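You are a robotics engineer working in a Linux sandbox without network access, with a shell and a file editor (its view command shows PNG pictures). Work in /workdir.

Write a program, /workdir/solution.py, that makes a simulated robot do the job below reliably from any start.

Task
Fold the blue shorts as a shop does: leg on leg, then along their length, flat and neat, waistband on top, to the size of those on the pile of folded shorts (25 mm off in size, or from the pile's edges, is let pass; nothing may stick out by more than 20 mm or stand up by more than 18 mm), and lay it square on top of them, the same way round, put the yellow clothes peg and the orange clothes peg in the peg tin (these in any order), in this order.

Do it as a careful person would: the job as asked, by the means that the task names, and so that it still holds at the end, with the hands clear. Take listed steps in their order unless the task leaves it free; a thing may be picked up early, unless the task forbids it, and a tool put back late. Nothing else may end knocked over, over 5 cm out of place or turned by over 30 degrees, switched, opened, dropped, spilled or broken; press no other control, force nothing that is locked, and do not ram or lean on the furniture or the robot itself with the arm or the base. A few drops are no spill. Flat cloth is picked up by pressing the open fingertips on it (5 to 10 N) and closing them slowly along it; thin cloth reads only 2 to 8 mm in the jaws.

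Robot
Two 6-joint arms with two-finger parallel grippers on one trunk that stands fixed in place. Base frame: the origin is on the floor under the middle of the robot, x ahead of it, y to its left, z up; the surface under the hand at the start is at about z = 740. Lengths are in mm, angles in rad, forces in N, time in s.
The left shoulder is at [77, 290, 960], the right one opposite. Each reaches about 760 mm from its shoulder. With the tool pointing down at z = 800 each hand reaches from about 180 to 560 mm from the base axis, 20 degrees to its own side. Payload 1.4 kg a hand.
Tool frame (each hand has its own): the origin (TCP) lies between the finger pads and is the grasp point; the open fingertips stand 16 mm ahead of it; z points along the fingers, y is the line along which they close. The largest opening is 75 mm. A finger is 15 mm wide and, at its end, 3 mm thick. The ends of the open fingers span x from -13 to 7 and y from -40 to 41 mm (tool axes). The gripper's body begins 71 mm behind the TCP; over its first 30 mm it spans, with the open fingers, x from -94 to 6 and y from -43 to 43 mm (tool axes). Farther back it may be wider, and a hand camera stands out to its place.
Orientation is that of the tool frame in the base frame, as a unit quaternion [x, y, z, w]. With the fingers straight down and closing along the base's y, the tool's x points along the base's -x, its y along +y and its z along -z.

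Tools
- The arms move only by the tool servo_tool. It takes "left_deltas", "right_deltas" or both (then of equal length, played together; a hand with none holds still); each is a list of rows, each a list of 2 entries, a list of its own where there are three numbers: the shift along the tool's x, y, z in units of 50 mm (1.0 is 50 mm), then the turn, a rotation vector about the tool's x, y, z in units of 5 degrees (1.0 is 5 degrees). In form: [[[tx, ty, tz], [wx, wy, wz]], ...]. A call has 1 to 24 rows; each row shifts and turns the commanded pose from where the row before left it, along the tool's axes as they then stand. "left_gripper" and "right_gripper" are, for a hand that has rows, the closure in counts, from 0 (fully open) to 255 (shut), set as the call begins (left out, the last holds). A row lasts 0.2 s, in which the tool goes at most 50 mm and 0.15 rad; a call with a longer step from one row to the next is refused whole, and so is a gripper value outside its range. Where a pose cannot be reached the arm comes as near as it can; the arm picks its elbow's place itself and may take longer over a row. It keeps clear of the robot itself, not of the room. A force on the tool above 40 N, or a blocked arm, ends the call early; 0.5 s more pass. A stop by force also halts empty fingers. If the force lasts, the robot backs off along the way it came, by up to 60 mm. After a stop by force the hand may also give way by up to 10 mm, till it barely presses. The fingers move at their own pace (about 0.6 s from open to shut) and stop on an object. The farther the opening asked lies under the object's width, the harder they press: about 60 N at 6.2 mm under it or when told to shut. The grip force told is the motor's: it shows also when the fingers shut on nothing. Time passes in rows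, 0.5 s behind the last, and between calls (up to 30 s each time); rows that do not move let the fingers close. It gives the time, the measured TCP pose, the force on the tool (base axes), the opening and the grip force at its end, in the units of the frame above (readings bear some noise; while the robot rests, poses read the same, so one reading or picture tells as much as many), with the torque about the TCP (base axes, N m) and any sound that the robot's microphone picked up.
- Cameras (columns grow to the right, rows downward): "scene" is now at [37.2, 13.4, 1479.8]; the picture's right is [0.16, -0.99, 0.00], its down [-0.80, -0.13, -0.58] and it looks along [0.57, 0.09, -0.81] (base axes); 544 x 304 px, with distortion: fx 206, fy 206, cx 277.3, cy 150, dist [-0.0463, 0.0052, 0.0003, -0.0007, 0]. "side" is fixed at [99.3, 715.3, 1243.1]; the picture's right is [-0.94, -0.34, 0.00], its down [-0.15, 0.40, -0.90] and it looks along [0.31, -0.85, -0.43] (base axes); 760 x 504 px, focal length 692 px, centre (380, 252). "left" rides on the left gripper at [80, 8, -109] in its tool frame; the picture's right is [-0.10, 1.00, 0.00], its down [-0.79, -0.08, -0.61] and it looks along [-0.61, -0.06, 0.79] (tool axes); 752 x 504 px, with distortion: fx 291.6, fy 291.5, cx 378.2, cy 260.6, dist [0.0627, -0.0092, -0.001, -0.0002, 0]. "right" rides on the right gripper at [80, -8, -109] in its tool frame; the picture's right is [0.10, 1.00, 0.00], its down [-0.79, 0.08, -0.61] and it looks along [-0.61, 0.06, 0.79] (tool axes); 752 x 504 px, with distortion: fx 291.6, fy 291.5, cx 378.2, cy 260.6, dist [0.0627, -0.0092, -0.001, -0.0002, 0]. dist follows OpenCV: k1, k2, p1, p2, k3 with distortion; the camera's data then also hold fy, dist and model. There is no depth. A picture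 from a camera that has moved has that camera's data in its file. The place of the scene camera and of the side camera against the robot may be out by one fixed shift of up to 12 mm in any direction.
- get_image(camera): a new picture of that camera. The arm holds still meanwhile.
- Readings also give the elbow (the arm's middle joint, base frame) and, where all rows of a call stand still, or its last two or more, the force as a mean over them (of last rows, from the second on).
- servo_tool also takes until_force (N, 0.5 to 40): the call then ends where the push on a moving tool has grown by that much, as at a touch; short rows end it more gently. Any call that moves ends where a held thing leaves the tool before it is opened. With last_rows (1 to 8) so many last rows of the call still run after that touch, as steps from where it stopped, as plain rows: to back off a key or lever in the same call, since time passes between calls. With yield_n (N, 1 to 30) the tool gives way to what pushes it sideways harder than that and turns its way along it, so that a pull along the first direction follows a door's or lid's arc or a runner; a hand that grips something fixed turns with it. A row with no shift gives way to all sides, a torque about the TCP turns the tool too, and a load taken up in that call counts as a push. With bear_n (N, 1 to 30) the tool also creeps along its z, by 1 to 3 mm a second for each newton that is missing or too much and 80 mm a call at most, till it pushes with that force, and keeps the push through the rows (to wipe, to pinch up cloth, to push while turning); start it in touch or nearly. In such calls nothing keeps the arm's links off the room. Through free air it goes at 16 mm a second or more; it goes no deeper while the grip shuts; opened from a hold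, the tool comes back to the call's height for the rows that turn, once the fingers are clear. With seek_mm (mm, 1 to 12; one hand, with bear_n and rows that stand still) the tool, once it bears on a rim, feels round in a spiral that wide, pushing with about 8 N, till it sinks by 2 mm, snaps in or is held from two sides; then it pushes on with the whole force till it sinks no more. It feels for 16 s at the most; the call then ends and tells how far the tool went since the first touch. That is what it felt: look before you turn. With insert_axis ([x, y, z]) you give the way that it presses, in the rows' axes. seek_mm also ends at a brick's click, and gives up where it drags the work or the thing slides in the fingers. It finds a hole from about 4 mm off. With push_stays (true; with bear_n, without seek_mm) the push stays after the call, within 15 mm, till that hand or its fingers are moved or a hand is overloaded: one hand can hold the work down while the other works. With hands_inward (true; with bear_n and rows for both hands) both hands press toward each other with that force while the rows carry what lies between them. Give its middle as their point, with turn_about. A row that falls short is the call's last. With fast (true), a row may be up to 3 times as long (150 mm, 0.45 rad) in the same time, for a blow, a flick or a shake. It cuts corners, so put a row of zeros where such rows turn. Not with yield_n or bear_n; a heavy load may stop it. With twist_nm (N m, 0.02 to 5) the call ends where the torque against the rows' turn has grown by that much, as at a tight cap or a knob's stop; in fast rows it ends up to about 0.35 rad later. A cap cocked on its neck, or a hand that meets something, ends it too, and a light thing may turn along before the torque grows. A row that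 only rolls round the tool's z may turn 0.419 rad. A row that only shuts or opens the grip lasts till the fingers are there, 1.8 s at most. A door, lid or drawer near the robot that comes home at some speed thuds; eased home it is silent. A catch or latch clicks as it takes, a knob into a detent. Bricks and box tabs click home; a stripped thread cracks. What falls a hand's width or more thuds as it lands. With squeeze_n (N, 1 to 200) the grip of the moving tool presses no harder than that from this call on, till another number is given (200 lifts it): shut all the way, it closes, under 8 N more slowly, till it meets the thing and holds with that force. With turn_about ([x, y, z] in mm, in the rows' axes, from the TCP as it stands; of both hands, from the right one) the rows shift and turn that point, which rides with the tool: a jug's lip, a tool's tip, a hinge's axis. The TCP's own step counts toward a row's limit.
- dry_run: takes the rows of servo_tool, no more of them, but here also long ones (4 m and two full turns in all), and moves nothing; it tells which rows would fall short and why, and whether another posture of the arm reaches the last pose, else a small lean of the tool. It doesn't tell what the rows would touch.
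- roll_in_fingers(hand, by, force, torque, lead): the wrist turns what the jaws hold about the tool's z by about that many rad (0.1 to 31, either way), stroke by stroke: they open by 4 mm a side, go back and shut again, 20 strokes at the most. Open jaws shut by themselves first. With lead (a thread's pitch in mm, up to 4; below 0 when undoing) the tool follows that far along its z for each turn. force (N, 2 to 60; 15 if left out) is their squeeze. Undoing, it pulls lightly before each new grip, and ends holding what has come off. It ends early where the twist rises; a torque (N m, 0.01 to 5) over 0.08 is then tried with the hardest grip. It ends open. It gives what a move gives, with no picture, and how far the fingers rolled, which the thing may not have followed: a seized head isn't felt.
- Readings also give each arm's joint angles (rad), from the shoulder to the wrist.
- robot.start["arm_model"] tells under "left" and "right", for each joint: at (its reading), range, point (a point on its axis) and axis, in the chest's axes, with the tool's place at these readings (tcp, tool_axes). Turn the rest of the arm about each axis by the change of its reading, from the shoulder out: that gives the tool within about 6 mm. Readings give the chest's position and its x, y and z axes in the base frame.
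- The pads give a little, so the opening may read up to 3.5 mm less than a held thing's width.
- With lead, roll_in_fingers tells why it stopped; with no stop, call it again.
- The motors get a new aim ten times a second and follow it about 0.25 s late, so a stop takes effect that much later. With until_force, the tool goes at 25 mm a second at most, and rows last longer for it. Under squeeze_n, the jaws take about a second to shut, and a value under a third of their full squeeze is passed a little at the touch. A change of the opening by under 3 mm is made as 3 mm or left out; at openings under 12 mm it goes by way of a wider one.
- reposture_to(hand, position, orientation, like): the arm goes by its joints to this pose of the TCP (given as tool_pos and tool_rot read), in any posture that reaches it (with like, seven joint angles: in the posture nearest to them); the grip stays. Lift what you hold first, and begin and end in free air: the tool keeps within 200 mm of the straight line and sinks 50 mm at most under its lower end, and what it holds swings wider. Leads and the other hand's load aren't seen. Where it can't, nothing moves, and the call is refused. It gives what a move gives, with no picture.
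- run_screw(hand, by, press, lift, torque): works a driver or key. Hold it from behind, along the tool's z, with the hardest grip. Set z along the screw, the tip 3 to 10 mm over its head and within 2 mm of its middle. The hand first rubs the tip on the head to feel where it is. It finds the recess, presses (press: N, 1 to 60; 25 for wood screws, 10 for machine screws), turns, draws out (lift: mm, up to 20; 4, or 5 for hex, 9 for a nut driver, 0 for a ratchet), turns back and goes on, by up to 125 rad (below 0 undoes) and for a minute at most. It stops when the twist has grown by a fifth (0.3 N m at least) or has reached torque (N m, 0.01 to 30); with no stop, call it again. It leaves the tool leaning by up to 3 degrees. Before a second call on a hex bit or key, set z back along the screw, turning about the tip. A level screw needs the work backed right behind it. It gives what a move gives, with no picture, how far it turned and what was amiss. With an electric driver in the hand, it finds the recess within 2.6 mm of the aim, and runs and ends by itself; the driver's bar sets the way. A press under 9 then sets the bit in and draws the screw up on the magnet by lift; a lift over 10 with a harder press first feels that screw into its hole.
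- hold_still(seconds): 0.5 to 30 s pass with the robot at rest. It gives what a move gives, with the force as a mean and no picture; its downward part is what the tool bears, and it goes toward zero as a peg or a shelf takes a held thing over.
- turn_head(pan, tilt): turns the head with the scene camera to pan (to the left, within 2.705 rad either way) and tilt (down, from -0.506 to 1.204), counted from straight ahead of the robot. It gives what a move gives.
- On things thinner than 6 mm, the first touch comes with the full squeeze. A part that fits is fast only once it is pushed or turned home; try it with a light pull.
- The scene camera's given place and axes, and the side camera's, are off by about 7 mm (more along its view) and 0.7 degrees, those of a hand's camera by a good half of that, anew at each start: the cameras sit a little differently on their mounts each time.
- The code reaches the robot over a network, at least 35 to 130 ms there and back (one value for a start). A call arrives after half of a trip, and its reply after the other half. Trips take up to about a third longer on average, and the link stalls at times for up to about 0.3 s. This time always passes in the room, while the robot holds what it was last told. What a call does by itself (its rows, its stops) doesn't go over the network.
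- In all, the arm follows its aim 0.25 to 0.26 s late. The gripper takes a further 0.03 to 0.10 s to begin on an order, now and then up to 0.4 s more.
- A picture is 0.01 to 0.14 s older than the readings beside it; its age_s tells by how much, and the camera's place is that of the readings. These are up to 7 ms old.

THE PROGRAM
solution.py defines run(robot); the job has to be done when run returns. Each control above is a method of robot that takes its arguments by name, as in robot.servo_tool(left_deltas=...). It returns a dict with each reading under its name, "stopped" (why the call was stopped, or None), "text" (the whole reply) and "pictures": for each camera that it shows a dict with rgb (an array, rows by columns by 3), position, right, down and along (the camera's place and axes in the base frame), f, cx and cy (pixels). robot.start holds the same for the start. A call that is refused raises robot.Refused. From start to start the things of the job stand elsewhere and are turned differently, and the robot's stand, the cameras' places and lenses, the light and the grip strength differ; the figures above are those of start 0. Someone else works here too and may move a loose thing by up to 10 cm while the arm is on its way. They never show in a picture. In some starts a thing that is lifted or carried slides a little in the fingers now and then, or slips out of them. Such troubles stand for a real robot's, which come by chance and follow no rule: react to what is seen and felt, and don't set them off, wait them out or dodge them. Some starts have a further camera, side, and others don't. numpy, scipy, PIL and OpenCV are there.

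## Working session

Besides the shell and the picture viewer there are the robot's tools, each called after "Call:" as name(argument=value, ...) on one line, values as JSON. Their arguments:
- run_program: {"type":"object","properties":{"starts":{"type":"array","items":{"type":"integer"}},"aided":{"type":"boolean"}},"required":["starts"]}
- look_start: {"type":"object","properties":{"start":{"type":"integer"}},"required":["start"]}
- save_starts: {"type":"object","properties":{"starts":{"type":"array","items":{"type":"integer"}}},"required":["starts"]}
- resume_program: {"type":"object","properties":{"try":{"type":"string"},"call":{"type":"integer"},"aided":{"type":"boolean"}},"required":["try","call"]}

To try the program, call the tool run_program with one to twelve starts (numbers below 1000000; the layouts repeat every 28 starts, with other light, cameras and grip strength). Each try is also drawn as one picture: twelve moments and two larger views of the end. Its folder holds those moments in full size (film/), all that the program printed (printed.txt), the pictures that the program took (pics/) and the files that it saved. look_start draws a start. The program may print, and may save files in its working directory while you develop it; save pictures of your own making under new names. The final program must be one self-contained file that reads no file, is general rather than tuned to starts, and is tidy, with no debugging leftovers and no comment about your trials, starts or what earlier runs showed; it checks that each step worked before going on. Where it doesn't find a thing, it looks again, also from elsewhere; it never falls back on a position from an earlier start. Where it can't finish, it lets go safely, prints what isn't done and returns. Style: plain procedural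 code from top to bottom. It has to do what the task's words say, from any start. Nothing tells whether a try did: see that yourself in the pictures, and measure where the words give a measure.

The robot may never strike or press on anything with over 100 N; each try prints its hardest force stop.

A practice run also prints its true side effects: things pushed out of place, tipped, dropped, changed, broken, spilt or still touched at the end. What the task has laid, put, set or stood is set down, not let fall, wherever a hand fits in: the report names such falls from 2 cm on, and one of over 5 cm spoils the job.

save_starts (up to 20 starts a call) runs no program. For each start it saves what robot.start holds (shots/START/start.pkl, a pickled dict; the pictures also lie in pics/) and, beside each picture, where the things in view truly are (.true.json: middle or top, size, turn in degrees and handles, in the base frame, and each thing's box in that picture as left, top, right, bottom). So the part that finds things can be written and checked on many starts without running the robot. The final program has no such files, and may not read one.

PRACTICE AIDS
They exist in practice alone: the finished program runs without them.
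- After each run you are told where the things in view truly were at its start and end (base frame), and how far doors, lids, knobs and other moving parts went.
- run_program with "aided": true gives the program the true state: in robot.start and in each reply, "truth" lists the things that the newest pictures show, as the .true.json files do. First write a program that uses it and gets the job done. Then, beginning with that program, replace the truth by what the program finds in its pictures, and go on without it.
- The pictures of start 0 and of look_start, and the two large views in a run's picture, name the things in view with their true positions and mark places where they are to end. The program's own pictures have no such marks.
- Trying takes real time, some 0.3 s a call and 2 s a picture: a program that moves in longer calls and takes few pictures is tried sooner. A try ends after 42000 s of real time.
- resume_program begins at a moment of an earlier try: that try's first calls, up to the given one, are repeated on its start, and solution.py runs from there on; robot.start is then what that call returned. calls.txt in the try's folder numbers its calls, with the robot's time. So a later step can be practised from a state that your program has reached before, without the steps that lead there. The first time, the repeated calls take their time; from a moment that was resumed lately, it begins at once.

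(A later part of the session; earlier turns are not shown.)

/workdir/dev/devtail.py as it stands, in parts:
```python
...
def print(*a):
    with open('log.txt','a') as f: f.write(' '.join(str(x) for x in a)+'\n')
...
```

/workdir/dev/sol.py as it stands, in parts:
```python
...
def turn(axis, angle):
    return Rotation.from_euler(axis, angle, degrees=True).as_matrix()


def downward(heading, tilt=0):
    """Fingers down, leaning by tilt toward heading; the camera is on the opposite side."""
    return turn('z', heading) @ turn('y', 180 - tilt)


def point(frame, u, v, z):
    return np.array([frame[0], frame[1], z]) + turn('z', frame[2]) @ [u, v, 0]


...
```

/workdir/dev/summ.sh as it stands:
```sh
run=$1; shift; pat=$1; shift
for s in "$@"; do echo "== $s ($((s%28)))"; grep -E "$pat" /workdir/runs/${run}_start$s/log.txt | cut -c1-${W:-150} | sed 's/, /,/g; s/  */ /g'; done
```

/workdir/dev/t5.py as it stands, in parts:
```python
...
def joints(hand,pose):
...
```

View /workdir/view/a.png

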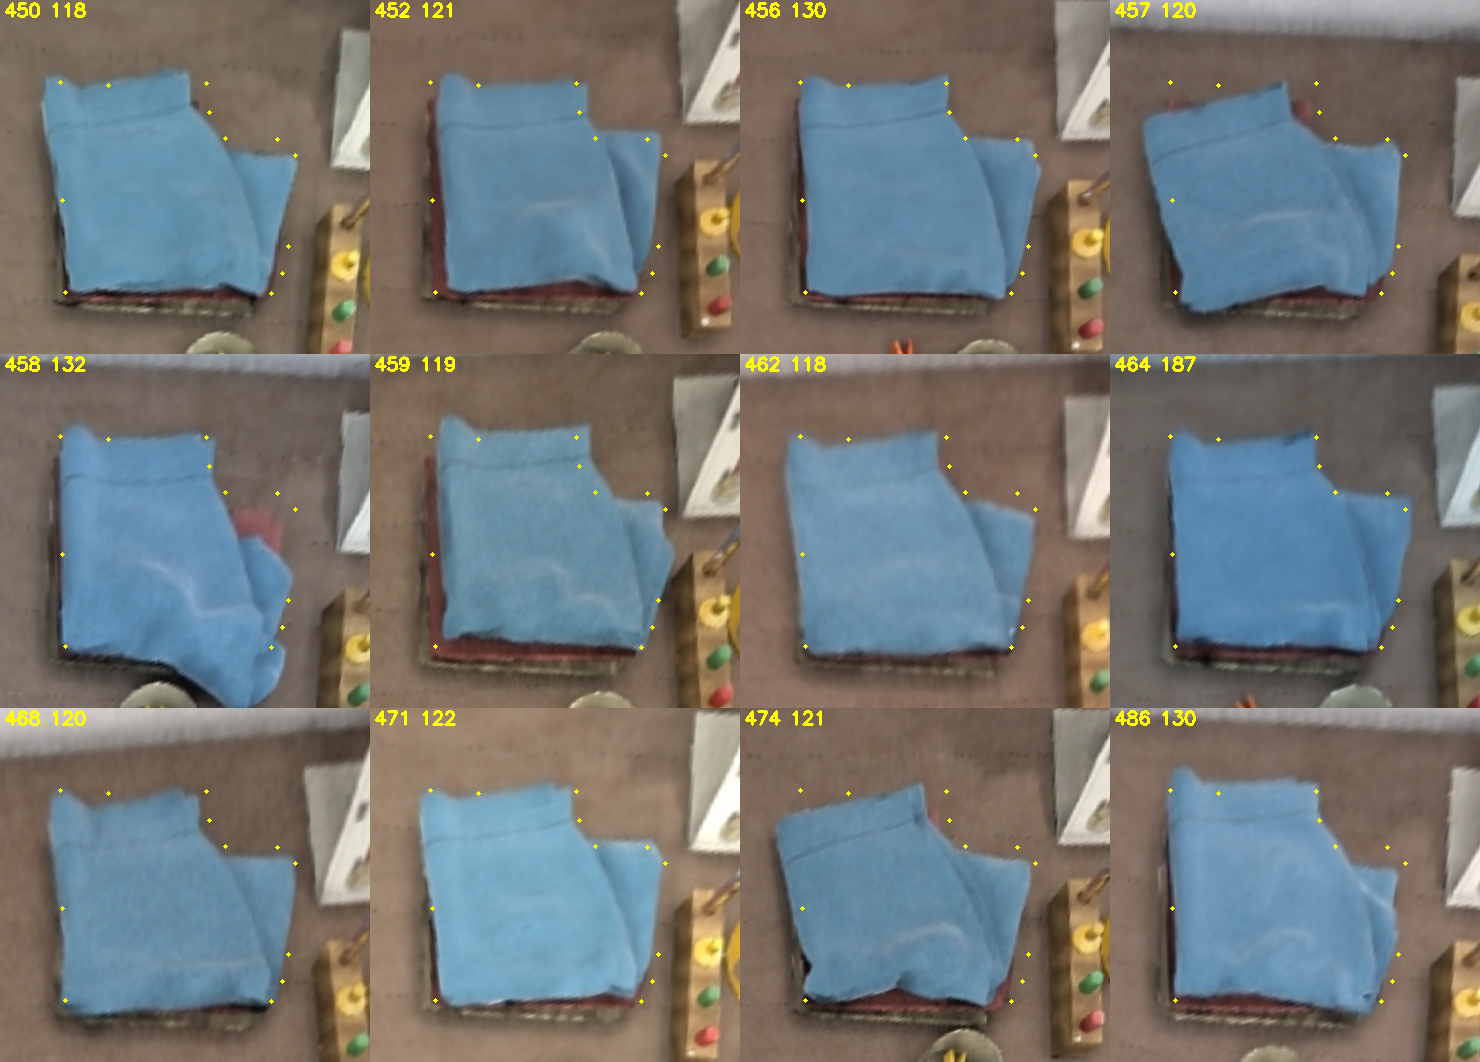

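```bash
cd /workdir/dev; cat t5.py | head -30; grep -hE "^(flat|halved|pile)" ../runs/025_start{458,486,459,474,464}/log.txt | cut -c1-120; sed -n '/^halved/,/^hang/p' ../runs/025_start486/log.txt | cut -c1-220;  sed -n '/^halved/,/^hang/p' ../runs/025_start459/log.txt | cut -c1-220
```

```text
import numpy as np, sol as S, cam
from sol import *
def joints(hand,pose):
    tip, rot = pose
    wrist = tip - 180.3 * rot[:, 2] - 44.1 * rot[:, 0] - ARM_BASE[hand]
    out = np.array([*wrist[:2], 0]) / np.hypot(*wrist[:2])
    pitch = (np.arctan2(rot[:, 2] @ out, rot[2, 2]) + np.pi / 2) % (2 * np.pi) - np.pi / 2
    r, z = wrist @ out - 20 - 74 * np.sin(pitch), wrist[2] - 74 * np.cos(pitch)
    upper, lower = 264, 252.2
    bend = np.arccos((r * r + z * z - upper ** 2 - lower ** 2) / (2 * upper * lower))
    shoulder = np.arctan2(r, z) - np.arctan2(lower * np.sin(bend), upper + lower * np.cos(bend))
    elbow = bend + np.arctan2(60, 245)
    swivel = np.arccos(np.clip(np.cross(out, rot[:, 2])[2], -1, 1))
    across = np.cos(pitch) * out - [0, 0, np.sin(pitch)]
    roll = np.arctan2(rot[:, 0] @ np.cross(rot[:, 2], across), rot[:, 0] @ across)
    return np.round([shoulder, elbow, pitch - shoulder - elbow, swivel, roll],2), round(np.hypot(r,z))
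if __name__=='__main__':
    print(JOINT_LOW,JOINT_HIGH)
    for L in range(28):
        T=cam.truth(L)
        for n in ('yellow clothes peg','orange clothes peg'):
            t=T.get(n)
            if t is None: print(L,n,None); continue
            peg=np.array([*t['centre'][:2],t.get('yaw',0)])
            tip,rot=peg_pose(peg,800)
            print(L,n[:3],peg.round(),'head %.0f'%np.degrees(np.arctan2(-rot[1,0],-rot[0,0])),'tilt %.0f'%np.degrees(np.arccos(-rot[2,2])),*joints(RIGHT,(tip,rot)),'| tin',np.round(T['peg tin']['centre'][:2]) if n[0]=='y' and 'peg tin' in T else '')
flat [319.9 164.6   0.6]
pile [ 543.1 -155.     3.9] true [ 535.9 -154.5    3. ]
halved [295.3 117.6   4.9] scene err [-2.5 -4.   9.9]
pile [ 543.4 -155.5    3.8] true [ 535.9 -154.5    3. ]
flat [301.1 155.9   0.1]
pile [ 538.1 -157.5    3.5] true [ 535.9 -154.5    3. ]
halved [301.4 115.5   5.5] scene err [15.5  4.   7.4]
pile None true [ 535.9 -154.5    3. ]
flat [315.7 158.3  -0. ]
pile [ 529.1 -182.3   -3. ] true [ 528.5 -172.9   -3. ]
halved [302.8 111.9   4.7] scene err [-1.1 -6.   3.2]
pile [ 529.4 -182.4   -3.1] true [ 528.5 -172.9   -3. ]
flat [307.8 168.8  -0.1]
pile [ 471.6 -159.8   -1.4] true [ 477.8 -160.6   -1. ]
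halved [297.7 124.4   4.7] scene err [  5.7 -11.3   1. ]
pile [ 473.9 -156.4   -1.7] true [ 477.8 -160.6   -1. ]
flat [318.3 196.5  -0.4]
pile [ 535.8 -106.8   -3.1] true [538.5 -97.9  -3. ]
halved [303.5 180.8   3.2] scene err [-2.5  8.9 10.2]
pile [ 534.9 -107.7   -2.7] true [538.5 -97.9  -3. ]
halved [301.4 115.5   5.5] scene err [15.5  4.   7.4]
    true top 769.0 [[333, -197, 742], [353, -198, 769], [794, -24, 757], [796, -27, 747], [774, 160, 756]]
  locate left red False [0. 0. 0.] [0. 0. 0.]
  locate right red True [-9.  4.  5.] [5.9 0.3 2.2]
  locate left red True [-4. 19. 20.] [ 0.5 -2.4 -5.6]
Move cut short: out of reach
   !! ['right hand out of reach, approached as far as the arm can: row 4 (row 4: joint 4 at its end (1 is at the shoulder); short by 12.0 mm and 0.052 rad)'] [[7.44, 0.04], [17.45, 0.08]]
  locate left blue True [3. 5. 3.] [-1.6 -1.6 -2.7]
  locate right blue False [-9.  4.  5.] [5.9 0.3 2.2]
Move cut short: out of reach
   !! ['right hand out of reach, approached as far as the arm can: row 1 (row 1: joint 4 at its end (1 is at the shoulder); short by 31.0 mm and 0.0 rad)'] [[6.29, 0.02], [0.0, 0.0]]
  locate right blue True [11. 18. 27.] [ 8.4  0.2 -2. ]
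   ?? [[25.87, 0.02], [98.99, 0.14]] []
press t=68 | l [508 106 749] d=[ 6 -4 25] Fz=8 w=75.0 | r [ 543 -109  817] d=[33 13 93] Fz=27 w=74.4
pinch t=74 | l [513 100 748] d=[11 -9 24] Fz=6 w=7.7 | r [ 521 -118  770] d=[10  5 46] Fz=15 w=2.5
   ?? [[28.44, 0.06], [56.57, 0.13]] []
   ?? [[28.44, 0.06], [61.64, 0.13]] []
   ?? [[28.51, 0.06], [55.65, 0.08]] []
   ?? [[28.43, 0.06], [56.03, 0.08]] []
pinch t=81 | r [ 527 -109  770] d=[17 13 52] Fz=14 w=6.2
hang t=85 | l [ 488    5 1095] d=[ -9   0 -12] Fz=-5 w=7.2 | r [ 498 -225 1062] d=[-6  8 -6] Fz=1 w=4.9
halved [302.8 111.9   4.7] scene err [-1.1 -6.   3.2]
    true top 768.0 [[334, -190, 742], [354, -200, 768], [792, -32, 757], [798, -27, 747], [778, 155, 760]]
  locate left red True [ -2.  30. -13.] [ 0.7 -0.8  1.2]
  locate right red True [ -5.   4. -11.] [ 2.9 -0.9 -0.6]
  locate left blue True [-7.  2. -4.] [ 3.1  2.5 -2.7]
  locate right blue True [-3. -2.  0.] [-0.5 -0.2 -2.7]
press t=64 | l [510  98 751] d=[ 9 -7 27] Fz=8 w=74.9 | r [ 530 -124  748] d=[ 6 -5 24] Fz=9 w=74.9
pinch t=71 | l [514  92 752] d=[ 13 -12  28] Fz=8 w=6.5 | r [ 531 -120  748] d=[ 6 -1 24] Fz=6 w=8.2
hang t=74 | l [ 505    8 1074] d=[-5 -2 -8] Fz=-4 w=6.0 | r [ 516 -217 1062] d=[ -4   5 -16] Fz=2 w=6.7
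```

```bash
cd /workdir/dev; cat > t6.py <<'P'
import numpy as np,sol as S
from t5 import joints
np.set_printoptions(precision=2,suppress=True,linewidth=200)
print(S.JOINT_LOW,S.JOINT_HIGH)
for name,fr in (('486',[301,135,5.5]),('459',[302.8,127,4.7]),('474',[297.7,140,4.7]),('464',[303,190,3.2]),('far',[315,330,2])):
    fr=np.array(fr,float)
    for head,tilt in ((85,15),(85,20),(85,25),(85,30),(70,15),(70,20)):
        rot=S.turn('z',fr[2])@S.downward(head,tilt)
        out=[]
        for u,z in ((200,746),(213,785),(210,815),(210,840),(210,880)):
            j,d=joints('right',(S.point(fr,u,-250,z),rot)); out.append(f'{z}: j4 {j[2]:.2f} el {j[1]:.2f} d {d}')
        print(name,head,tilt,' | '.join(out))
P
python t6.py 2>&1 | grep -v Warn; grep -h "^press.*| r" ../runs/02[125]_start*/log.txt | sed 's/.*| r/r/' | awk '{print}' | sort -t'[' -k2 | tail -22
```

```text
  bend = np.arccos((r * r + z * z - upper ** 2 - lower ** 2) / (2 * upper * lower))
[-1.54  0.04 -1.54  0.04 -2.06] [2.06 3.05 1.54 3.11 2.06]
486 85 15 746: j4 0.94 el 0.99 d 480 | 785: j4 1.12 el 0.78 d 498 | 815: j4 1.21 el 0.73 d 501 | 840: j4 1.32 el 0.61 d 507 | 880: j4 nan el nan d 520
486 85 20 746: j4 0.87 el 1.07 d 472 | 785: j4 1.04 el 0.88 d 490 | 815: j4 1.12 el 0.84 d 493 | 840: j4 1.22 el 0.75 d 499 | 880: j4 1.42 el 0.50 d 512
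486 85 25 746: j4 0.80 el 1.14 d 465 | 785: j4 0.97 el 0.97 d 482 | 815: j4 1.05 el 0.94 d 485 | 840: j4 1.14 el 0.86 d 492 | 880: j4 1.31 el 0.67 d 504
486 85 30 746: j4 0.75 el 1.20 d 458 | 785: j4 0.91 el 1.04 d 475 | 815: j4 0.99 el 1.01 d 478 | 840: j4 1.07 el 0.95 d 484 | 880: j4 1.23 el 0.79 d 497
486 70 15 746: j4 0.85 el 1.05 d 475 | 785: j4 1.03 el 0.85 d 493 | 815: j4 1.11 el 0.81 d 496 | 840: j4 1.21 el 0.71 d 502 | 880: j4 1.44 el 0.40 d 514
486 70 20 746: j4 0.73 el 1.17 d 461 | 785: j4 0.90 el 1.00 d 479 | 815: j4 0.98 el 0.97 d 482 | 840: j4 1.07 el 0.90 d 489 | 880: j4 1.23 el 0.72 d 501
459 85 15 746: j4 0.91 el 1.05 d 475 | 785: j4 1.09 el 0.85 d 492 | 815: j4 1.17 el 0.81 d 496 | 840: j4 1.27 el 0.71 d 502 | 880: j4 1.50 el 0.41 d 514
459 85 20 746: j4 0.84 el 1.12 d 467 | 785: j4 1.01 el 0.95 d 484 | 815: j4 1.09 el 0.91 d 488 | 840: j4 1.18 el 0.83 d 494 | 880: j4 1.36 el 0.63 d 507
459 85 25 746: j4 0.78 el 1.19 d 459 | 785: j4 0.95 el 1.02 d 477 | 815: j4 1.03 el 0.99 d 480 | 840: j4 1.11 el 0.92 d 486 | 880: j4 1.28 el 0.76 d 499
459 85 30 746: j4 0.73 el 1.24 d 453 | 785: j4 0.89 el 1.09 d 470 | 815: j4 0.97 el 1.06 d 473 | 840: j4 1.05 el 1.00 d 479 | 880: j4 1.20 el 0.86 d 492
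459 70 15 746: j4 0.82 el 1.10 d 469 | 785: j4 1.00 el 0.92 d 487 | 815: j4 1.08 el 0.88 d 490 | 840: j4 1.17 el 0.79 d 497 | 880: j4 1.36 el 0.57 d 509
459 70 20 746: j4 0.71 el 1.22 d 456 | 785: j4 0.88 el 1.06 d 474 | 815: j4 0.96 el 1.02 d 477 | 840: j4 1.04 el 0.96 d 483 | 880: j4 1.20 el 0.80 d 496
474 85 15 746: j4 0.90 el 1.05 d 475 | 785: j4 1.08 el 0.85 d 492 | 815: j4 1.16 el 0.81 d 495 | 840: j4 1.26 el 0.72 d 502 | 880: j4 1.49 el 0.41 d 514
474 85 20 746: j4 0.83 el 1.13 d 466 | 785: j4 1.00 el 0.95 d 484 | 815: j4 1.08 el 0.92 d 487 | 840: j4 1.17 el 0.84 d 493 | 880: j4 1.35 el 0.64 d 506
474 85 25 746: j4 0.76 el 1.20 d 458 | 785: j4 0.93 el 1.04 d 476 | 815: j4 1.01 el 1.01 d 479 | 840: j4 1.09 el 0.94 d 485 | 880: j4 1.25 el 0.78 d 498
474 85 30 746: j4 0.70 el 1.26 d 451 | 785: j4 0.87 el 1.11 d 468 | 815: j4 0.94 el 1.08 d 471 | 840: j4 1.02 el 1.02 d 477 | 880: j4 1.17 el 0.88 d 490
474 70 15 746: j4 0.82 el 1.10 d 469 | 785: j4 0.99 el 0.92 d 487 | 815: j4 1.07 el 0.88 d 490 | 840: j4 1.16 el 0.79 d 497 | 880: j4 1.35 el 0.57 d 509
474 70 20 746: j4 0.70 el 1.22 d 455 | 785: j4 0.87 el 1.06 d 473 | 815: j4 0.94 el 1.03 d 476 | 840: j4 1.03 el 0.96 d 483 | 880: j4 1.19 el 0.81 d 496
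464 85 15 746: j4 0.97 el 0.86 d 491 | 785: j4 1.19 el 0.59 d 508 | 815: j4 1.28 el 0.51 d 511 | 840: j4 nan el nan d 518 | 880: j4 nan el nan d 530
464 85 20 746: j4 0.87 el 0.99 d 481 | 785: j4 1.05 el 0.78 d 498 | 815: j4 1.14 el 0.73 d 501 | 840: j4 1.24 el 0.62 d 507 | 880: j4 nan el nan d 519
464 85 25 746: j4 0.77 el 1.09 d 470 | 785: j4 0.94 el 0.91 d 487 | 815: j4 1.02 el 0.88 d 490 | 840: j4 1.11 el 0.79 d 497 | 880: j4 1.30 el 0.58 d 509
464 85 30 746: j4 0.68 el 1.18 d 460 | 785: j4 0.85 el 1.02 d 477 | 815: j4 0.93 el 0.99 d 480 | 840: j4 1.01 el 0.92 d 486 | 880: j4 1.17 el 0.76 d 499
464 70 15 746: j4 0.88 el 0.92 d 487 | 785: j4 1.08 el 0.69 d 503 | 815: j4 1.17 el 0.63 d 507 | 840: j4 1.30 el 0.47 d 513 | 880: j4 nan el nan d 525
464 70 20 746: j4 0.74 el 1.09 d 471 | 785: j4 0.91 el 0.91 d 488 | 815: j4 0.99 el 0.87 d 491 | 840: j4 1.08 el 0.78 d 497 | 880: j4 1.27 el 0.56 d 510
far 85 15 746: j4 nan el nan d 570 | 785: j4 nan el nan d 585 | 815: j4 nan el nan d 587 | 840: j4 nan el nan d 593 | 880: j4 nan el nan d 603
far 85 20 746: j4 nan el nan d 555 | 785: j4 nan el nan d 570 | 815: j4 nan el nan d 572 | 840: j4 nan el nan d 578 | 880: j4 nan el nan d 588
far 85 25 746: j4 nan el nan d 540 | 785: j4 nan el nan d 555 | 815: j4 nan el nan d 558 | 840: j4 nan el nan d 563 | 880: j4 nan el nan d 574
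far 85 30 746: j4 nan el nan d 526 | 785: j4 nan el nan d 541 | 815: j4 nan el nan d 543 | 840: j4 nan el nan d 548 | 880: j4 nan el nan d 559
far 70 15 746: j4 nan el nan d 566 | 785: j4 nan el nan d 581 | 815: j4 nan el nan d 583 | 840: j4 nan el nan d 589 | 880: j4 nan el nan d 599
far 70 20 746: j4 nan el nan d 547 | 785: j4 nan el nan d 562 | 815: j4 nan el nan d 564 | 840: j4 nan el nan d 570 | 880: j4 nan el nan d 581
r [ 518 -119  750] d=[ -2 -10  26] Fz=9 w=75.0
r [ 530 -124  748] d=[ 6 -5 24] Fz=9 w=74.9
r [ 543 -109  817] d=[33 13 93] Fz=27 w=74.4
r [393 -54 743] d=[ 4  2 19] Fz=9 w=75.0
r [414  -2 750] d=[10 -3 26] Fz=11 w=74.9
r [415 -55 747] d=[ 7  1 23] Fz=10 w=74.9
r [429 -47 754] d=[14  1 30] Fz=14 w=75.0
r [445  -3 752] d=[12 -1 28] Fz=9 w=74.8
r [449  48 748] d=[  5 -11  24] Fz=5 w=74.9
r [449  54 749] d=[ 2 -7 25] Fz=8 w=74.9
r [449 -62 746] d=[ 9 -3 22] Fz=9 w=75.0
r [451 -64 743] d=[ 9 -1 19] Fz=7 w=75.2
r [452  47 744] d=[ 8 -3 20] Fz=5 w=75.0
r [456   1 748] d=[10 -2 24] Fz=8 w=74.8
r [458  50 745] d=[10 -2 21] Fz=6 w=74.9
r [470  55 753] d=[ 7  1 29] Fz=6 w=75.0
r [471  58 753] d=[ 7 -2 29] Fz=9 w=74.9
r [475 -46 752] d=[11 -4 28] Fz=10 w=75.0
r [500 -60 742] d=[ 4  6 18] Fz=4 w=75.0
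r [503 -65 746] d=[ 9 -2 22] Fz=7 w=74.9
r [521 -61 745] d=[ 6  2 21] Fz=5 w=74.9
r [581  51 764] d=[12  9 38] Fz=8 w=75.0
```

```bash
cd /workdir/dev; W=200 bash summ.sh 025 '^flat|# ear|# flat|^press t=[0-9]+ \| l [^|]*$' 458 486 459 474 464 450 456 | grep -v "w=5[34]"; cat half.py | head -20; python half.py a 025 4 1.6 458 486 459 474 464 450 457 452
```

```text
== 458 (10)
flat [319.9 164.6 0.6]
 # ear [45,-296,805] w 30.3 [[1,-319,742],[27,-317,762],[472,-186,758],[478,-187,748]]
press t=38 | l [ 428 -128 749] d=[ 9 1 19] Fz=4 w=18.3
press t=46 | l [ 395 -128 750] d=[ 6 -1 20] Fz=5 w=17.4
 # flat [27,-289,780] w 75.0 [[8,-359,742],[18,-350,765],[465,-204,755],[473,-192,747]]
== 486 (10)
flat [301.1 155.9 0.1]
 # ear [48,-295,798] w 30.4 [[1,-320,742],[47,-321,768],[473,-184,757],[478,-189,748]]
press t=36 | l [ 405 -138 752] d=[ 6 -2 22] Fz=4 w=18.3
press t=44 | l [ 373 -138 752] d=[ 6 -3 22] Fz=5 w=18.3
 # flat [26,-289,780] w 75.0 [[18,-357,742],[38,-358,769],[479,-184,757],[481,-187,747]]
== 459 (11)
flat [315.7 158.3 -0. ]
 # ear [49,-302,795] w 29.5 [[1,-319,742],[47,-332,764],[472,-194,758],[478,-190,747]]
press t=36 | l [ 418 -132 751] d=[ 7 -1 21] Fz=3 w=17.5
press t=44 | l [ 388 -136 751] d=[ 8 -5 21] Fz=4 w=18.2
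 # flat [25,-287,777] w 74.9 [[19,-350,742],[39,-360,768],[477,-192,757],[483,-187,747]]
== 474 (26)
flat [307.8 168.8 -0.1]
 # ear [46,-294,795] w 30.1 [[-1,-320,743],[37,-308,765],[473,-174,753],[477,-195,748]]
press t=34 | l [ 408 -120 750] d=[ 7 0 20] Fz=3 w=18.0
press t=42 | l [ 380 -125 750] d=[10 -5 20] Fz=4 w=17.7
 # flat [26,-286,780] w 74.7 [[15,-352,742],[29,-331,759],[476,-172,753],[481,-192,748]]
== 464 (16)
flat [318.3 196.5 -0.4]
 # ear [48,-297,794] w 30.4 [[0,-320,742],[41,-330,760],[468,-176,754],[478,-193,748]]
press t=42 | l [419 -95 747] d=[ 7 0 17] Fz=2 w=18.2
press t=51 | l [385 -94 746] d=[ 5 0 16] Fz=5 w=18.2
 # flat [23,-284,777] w 74.9 [[9,-338,742],[34,-338,764],[470,-175,753],[480,-191,748]]
== 450 (2)
flat [269.3 318.5 0.1]
 # ear [49,-286,804] w 30.2 [[1,-319,742],[21,-316,769],[472,-188,758],[477,-188,748]]
press t=39 | l [372 28 746] d=[ 3 1 16] Fz=7 w=18.0
press t=47 | l [340 27 746] d=[ 4 -3 16] Fz=8 w=17.5
 # flat [28,-283,783] w 75.0 [[5,-323,742],[5,-322,758],[472,-188,758],[477,-187,748]]
== 456 (8)
flat [266.5 209.1 0.3]
 # ear [49,-294,797] w 30.2 [[2,-322,742],[32,-328,760],[476,-176,755],[468,-188,748]]
press t=46 | l [368 -80 746] d=[ 4 0 16] Fz=3 w=18.2
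press t=54 | l [338 -83 745] d=[ 3 -3 15] Fz=5 w=17.4
 # flat [27,-282,777] w 75.0 [[12,-330,742],[30,-336,760],[476,-176,755],[468,-188,748]]
"""half.py out run cols res starts: top views of the shorts after the first fold"""
import sys,re,glob,numpy as np,cv2,cam,top,sol as S
def halved(run,s):
    t=open(f'/workdir/runs/{run}_start{s}/log.txt').read()
    fr=np.array(re.search(r'^flat \[(.*?)\]',t,re.M).group(1).split(),float)
    fs=sorted(glob.glob(f'/workdir/runs/{run}_start{s}/pics/*.png')); fs=[f for f in fs if '/000_' not in f]
    k=next(i for i,f in enumerate(fs) if 'left' in f); k=next(i for i in range(k,len(fs)) if 'scene' in fs[i])
    return fr,fs[k],[f for f in fs[:k] if 'left' in f]
if __name__=='__main__':
    out,run,cols,res=sys.argv[1:5]; ims=[]
    for s in sys.argv[5:]:
        fr,f,_=halved(run,s); p=cam.loadpic(f); p['axes']=np.array([p['right'],p['down'],p['along']]); p['rgb']=p['rgb'].astype(np.float32)
        im=S.top_view(p,748,(-50,520,-370,50),float(res),fr)[0][::-1,::-1]; im=np.nan_to_num(im); g=np.median(im[...,1])
        im=((im/g-1)*1.8*120+120).clip(0,255).astype(np.uint8).copy(); cv2.putText(im,s,(4,16),0,0.6,(255,255,0),2); ims.append(im)
    top.tile(out,ims,int(cols))
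```

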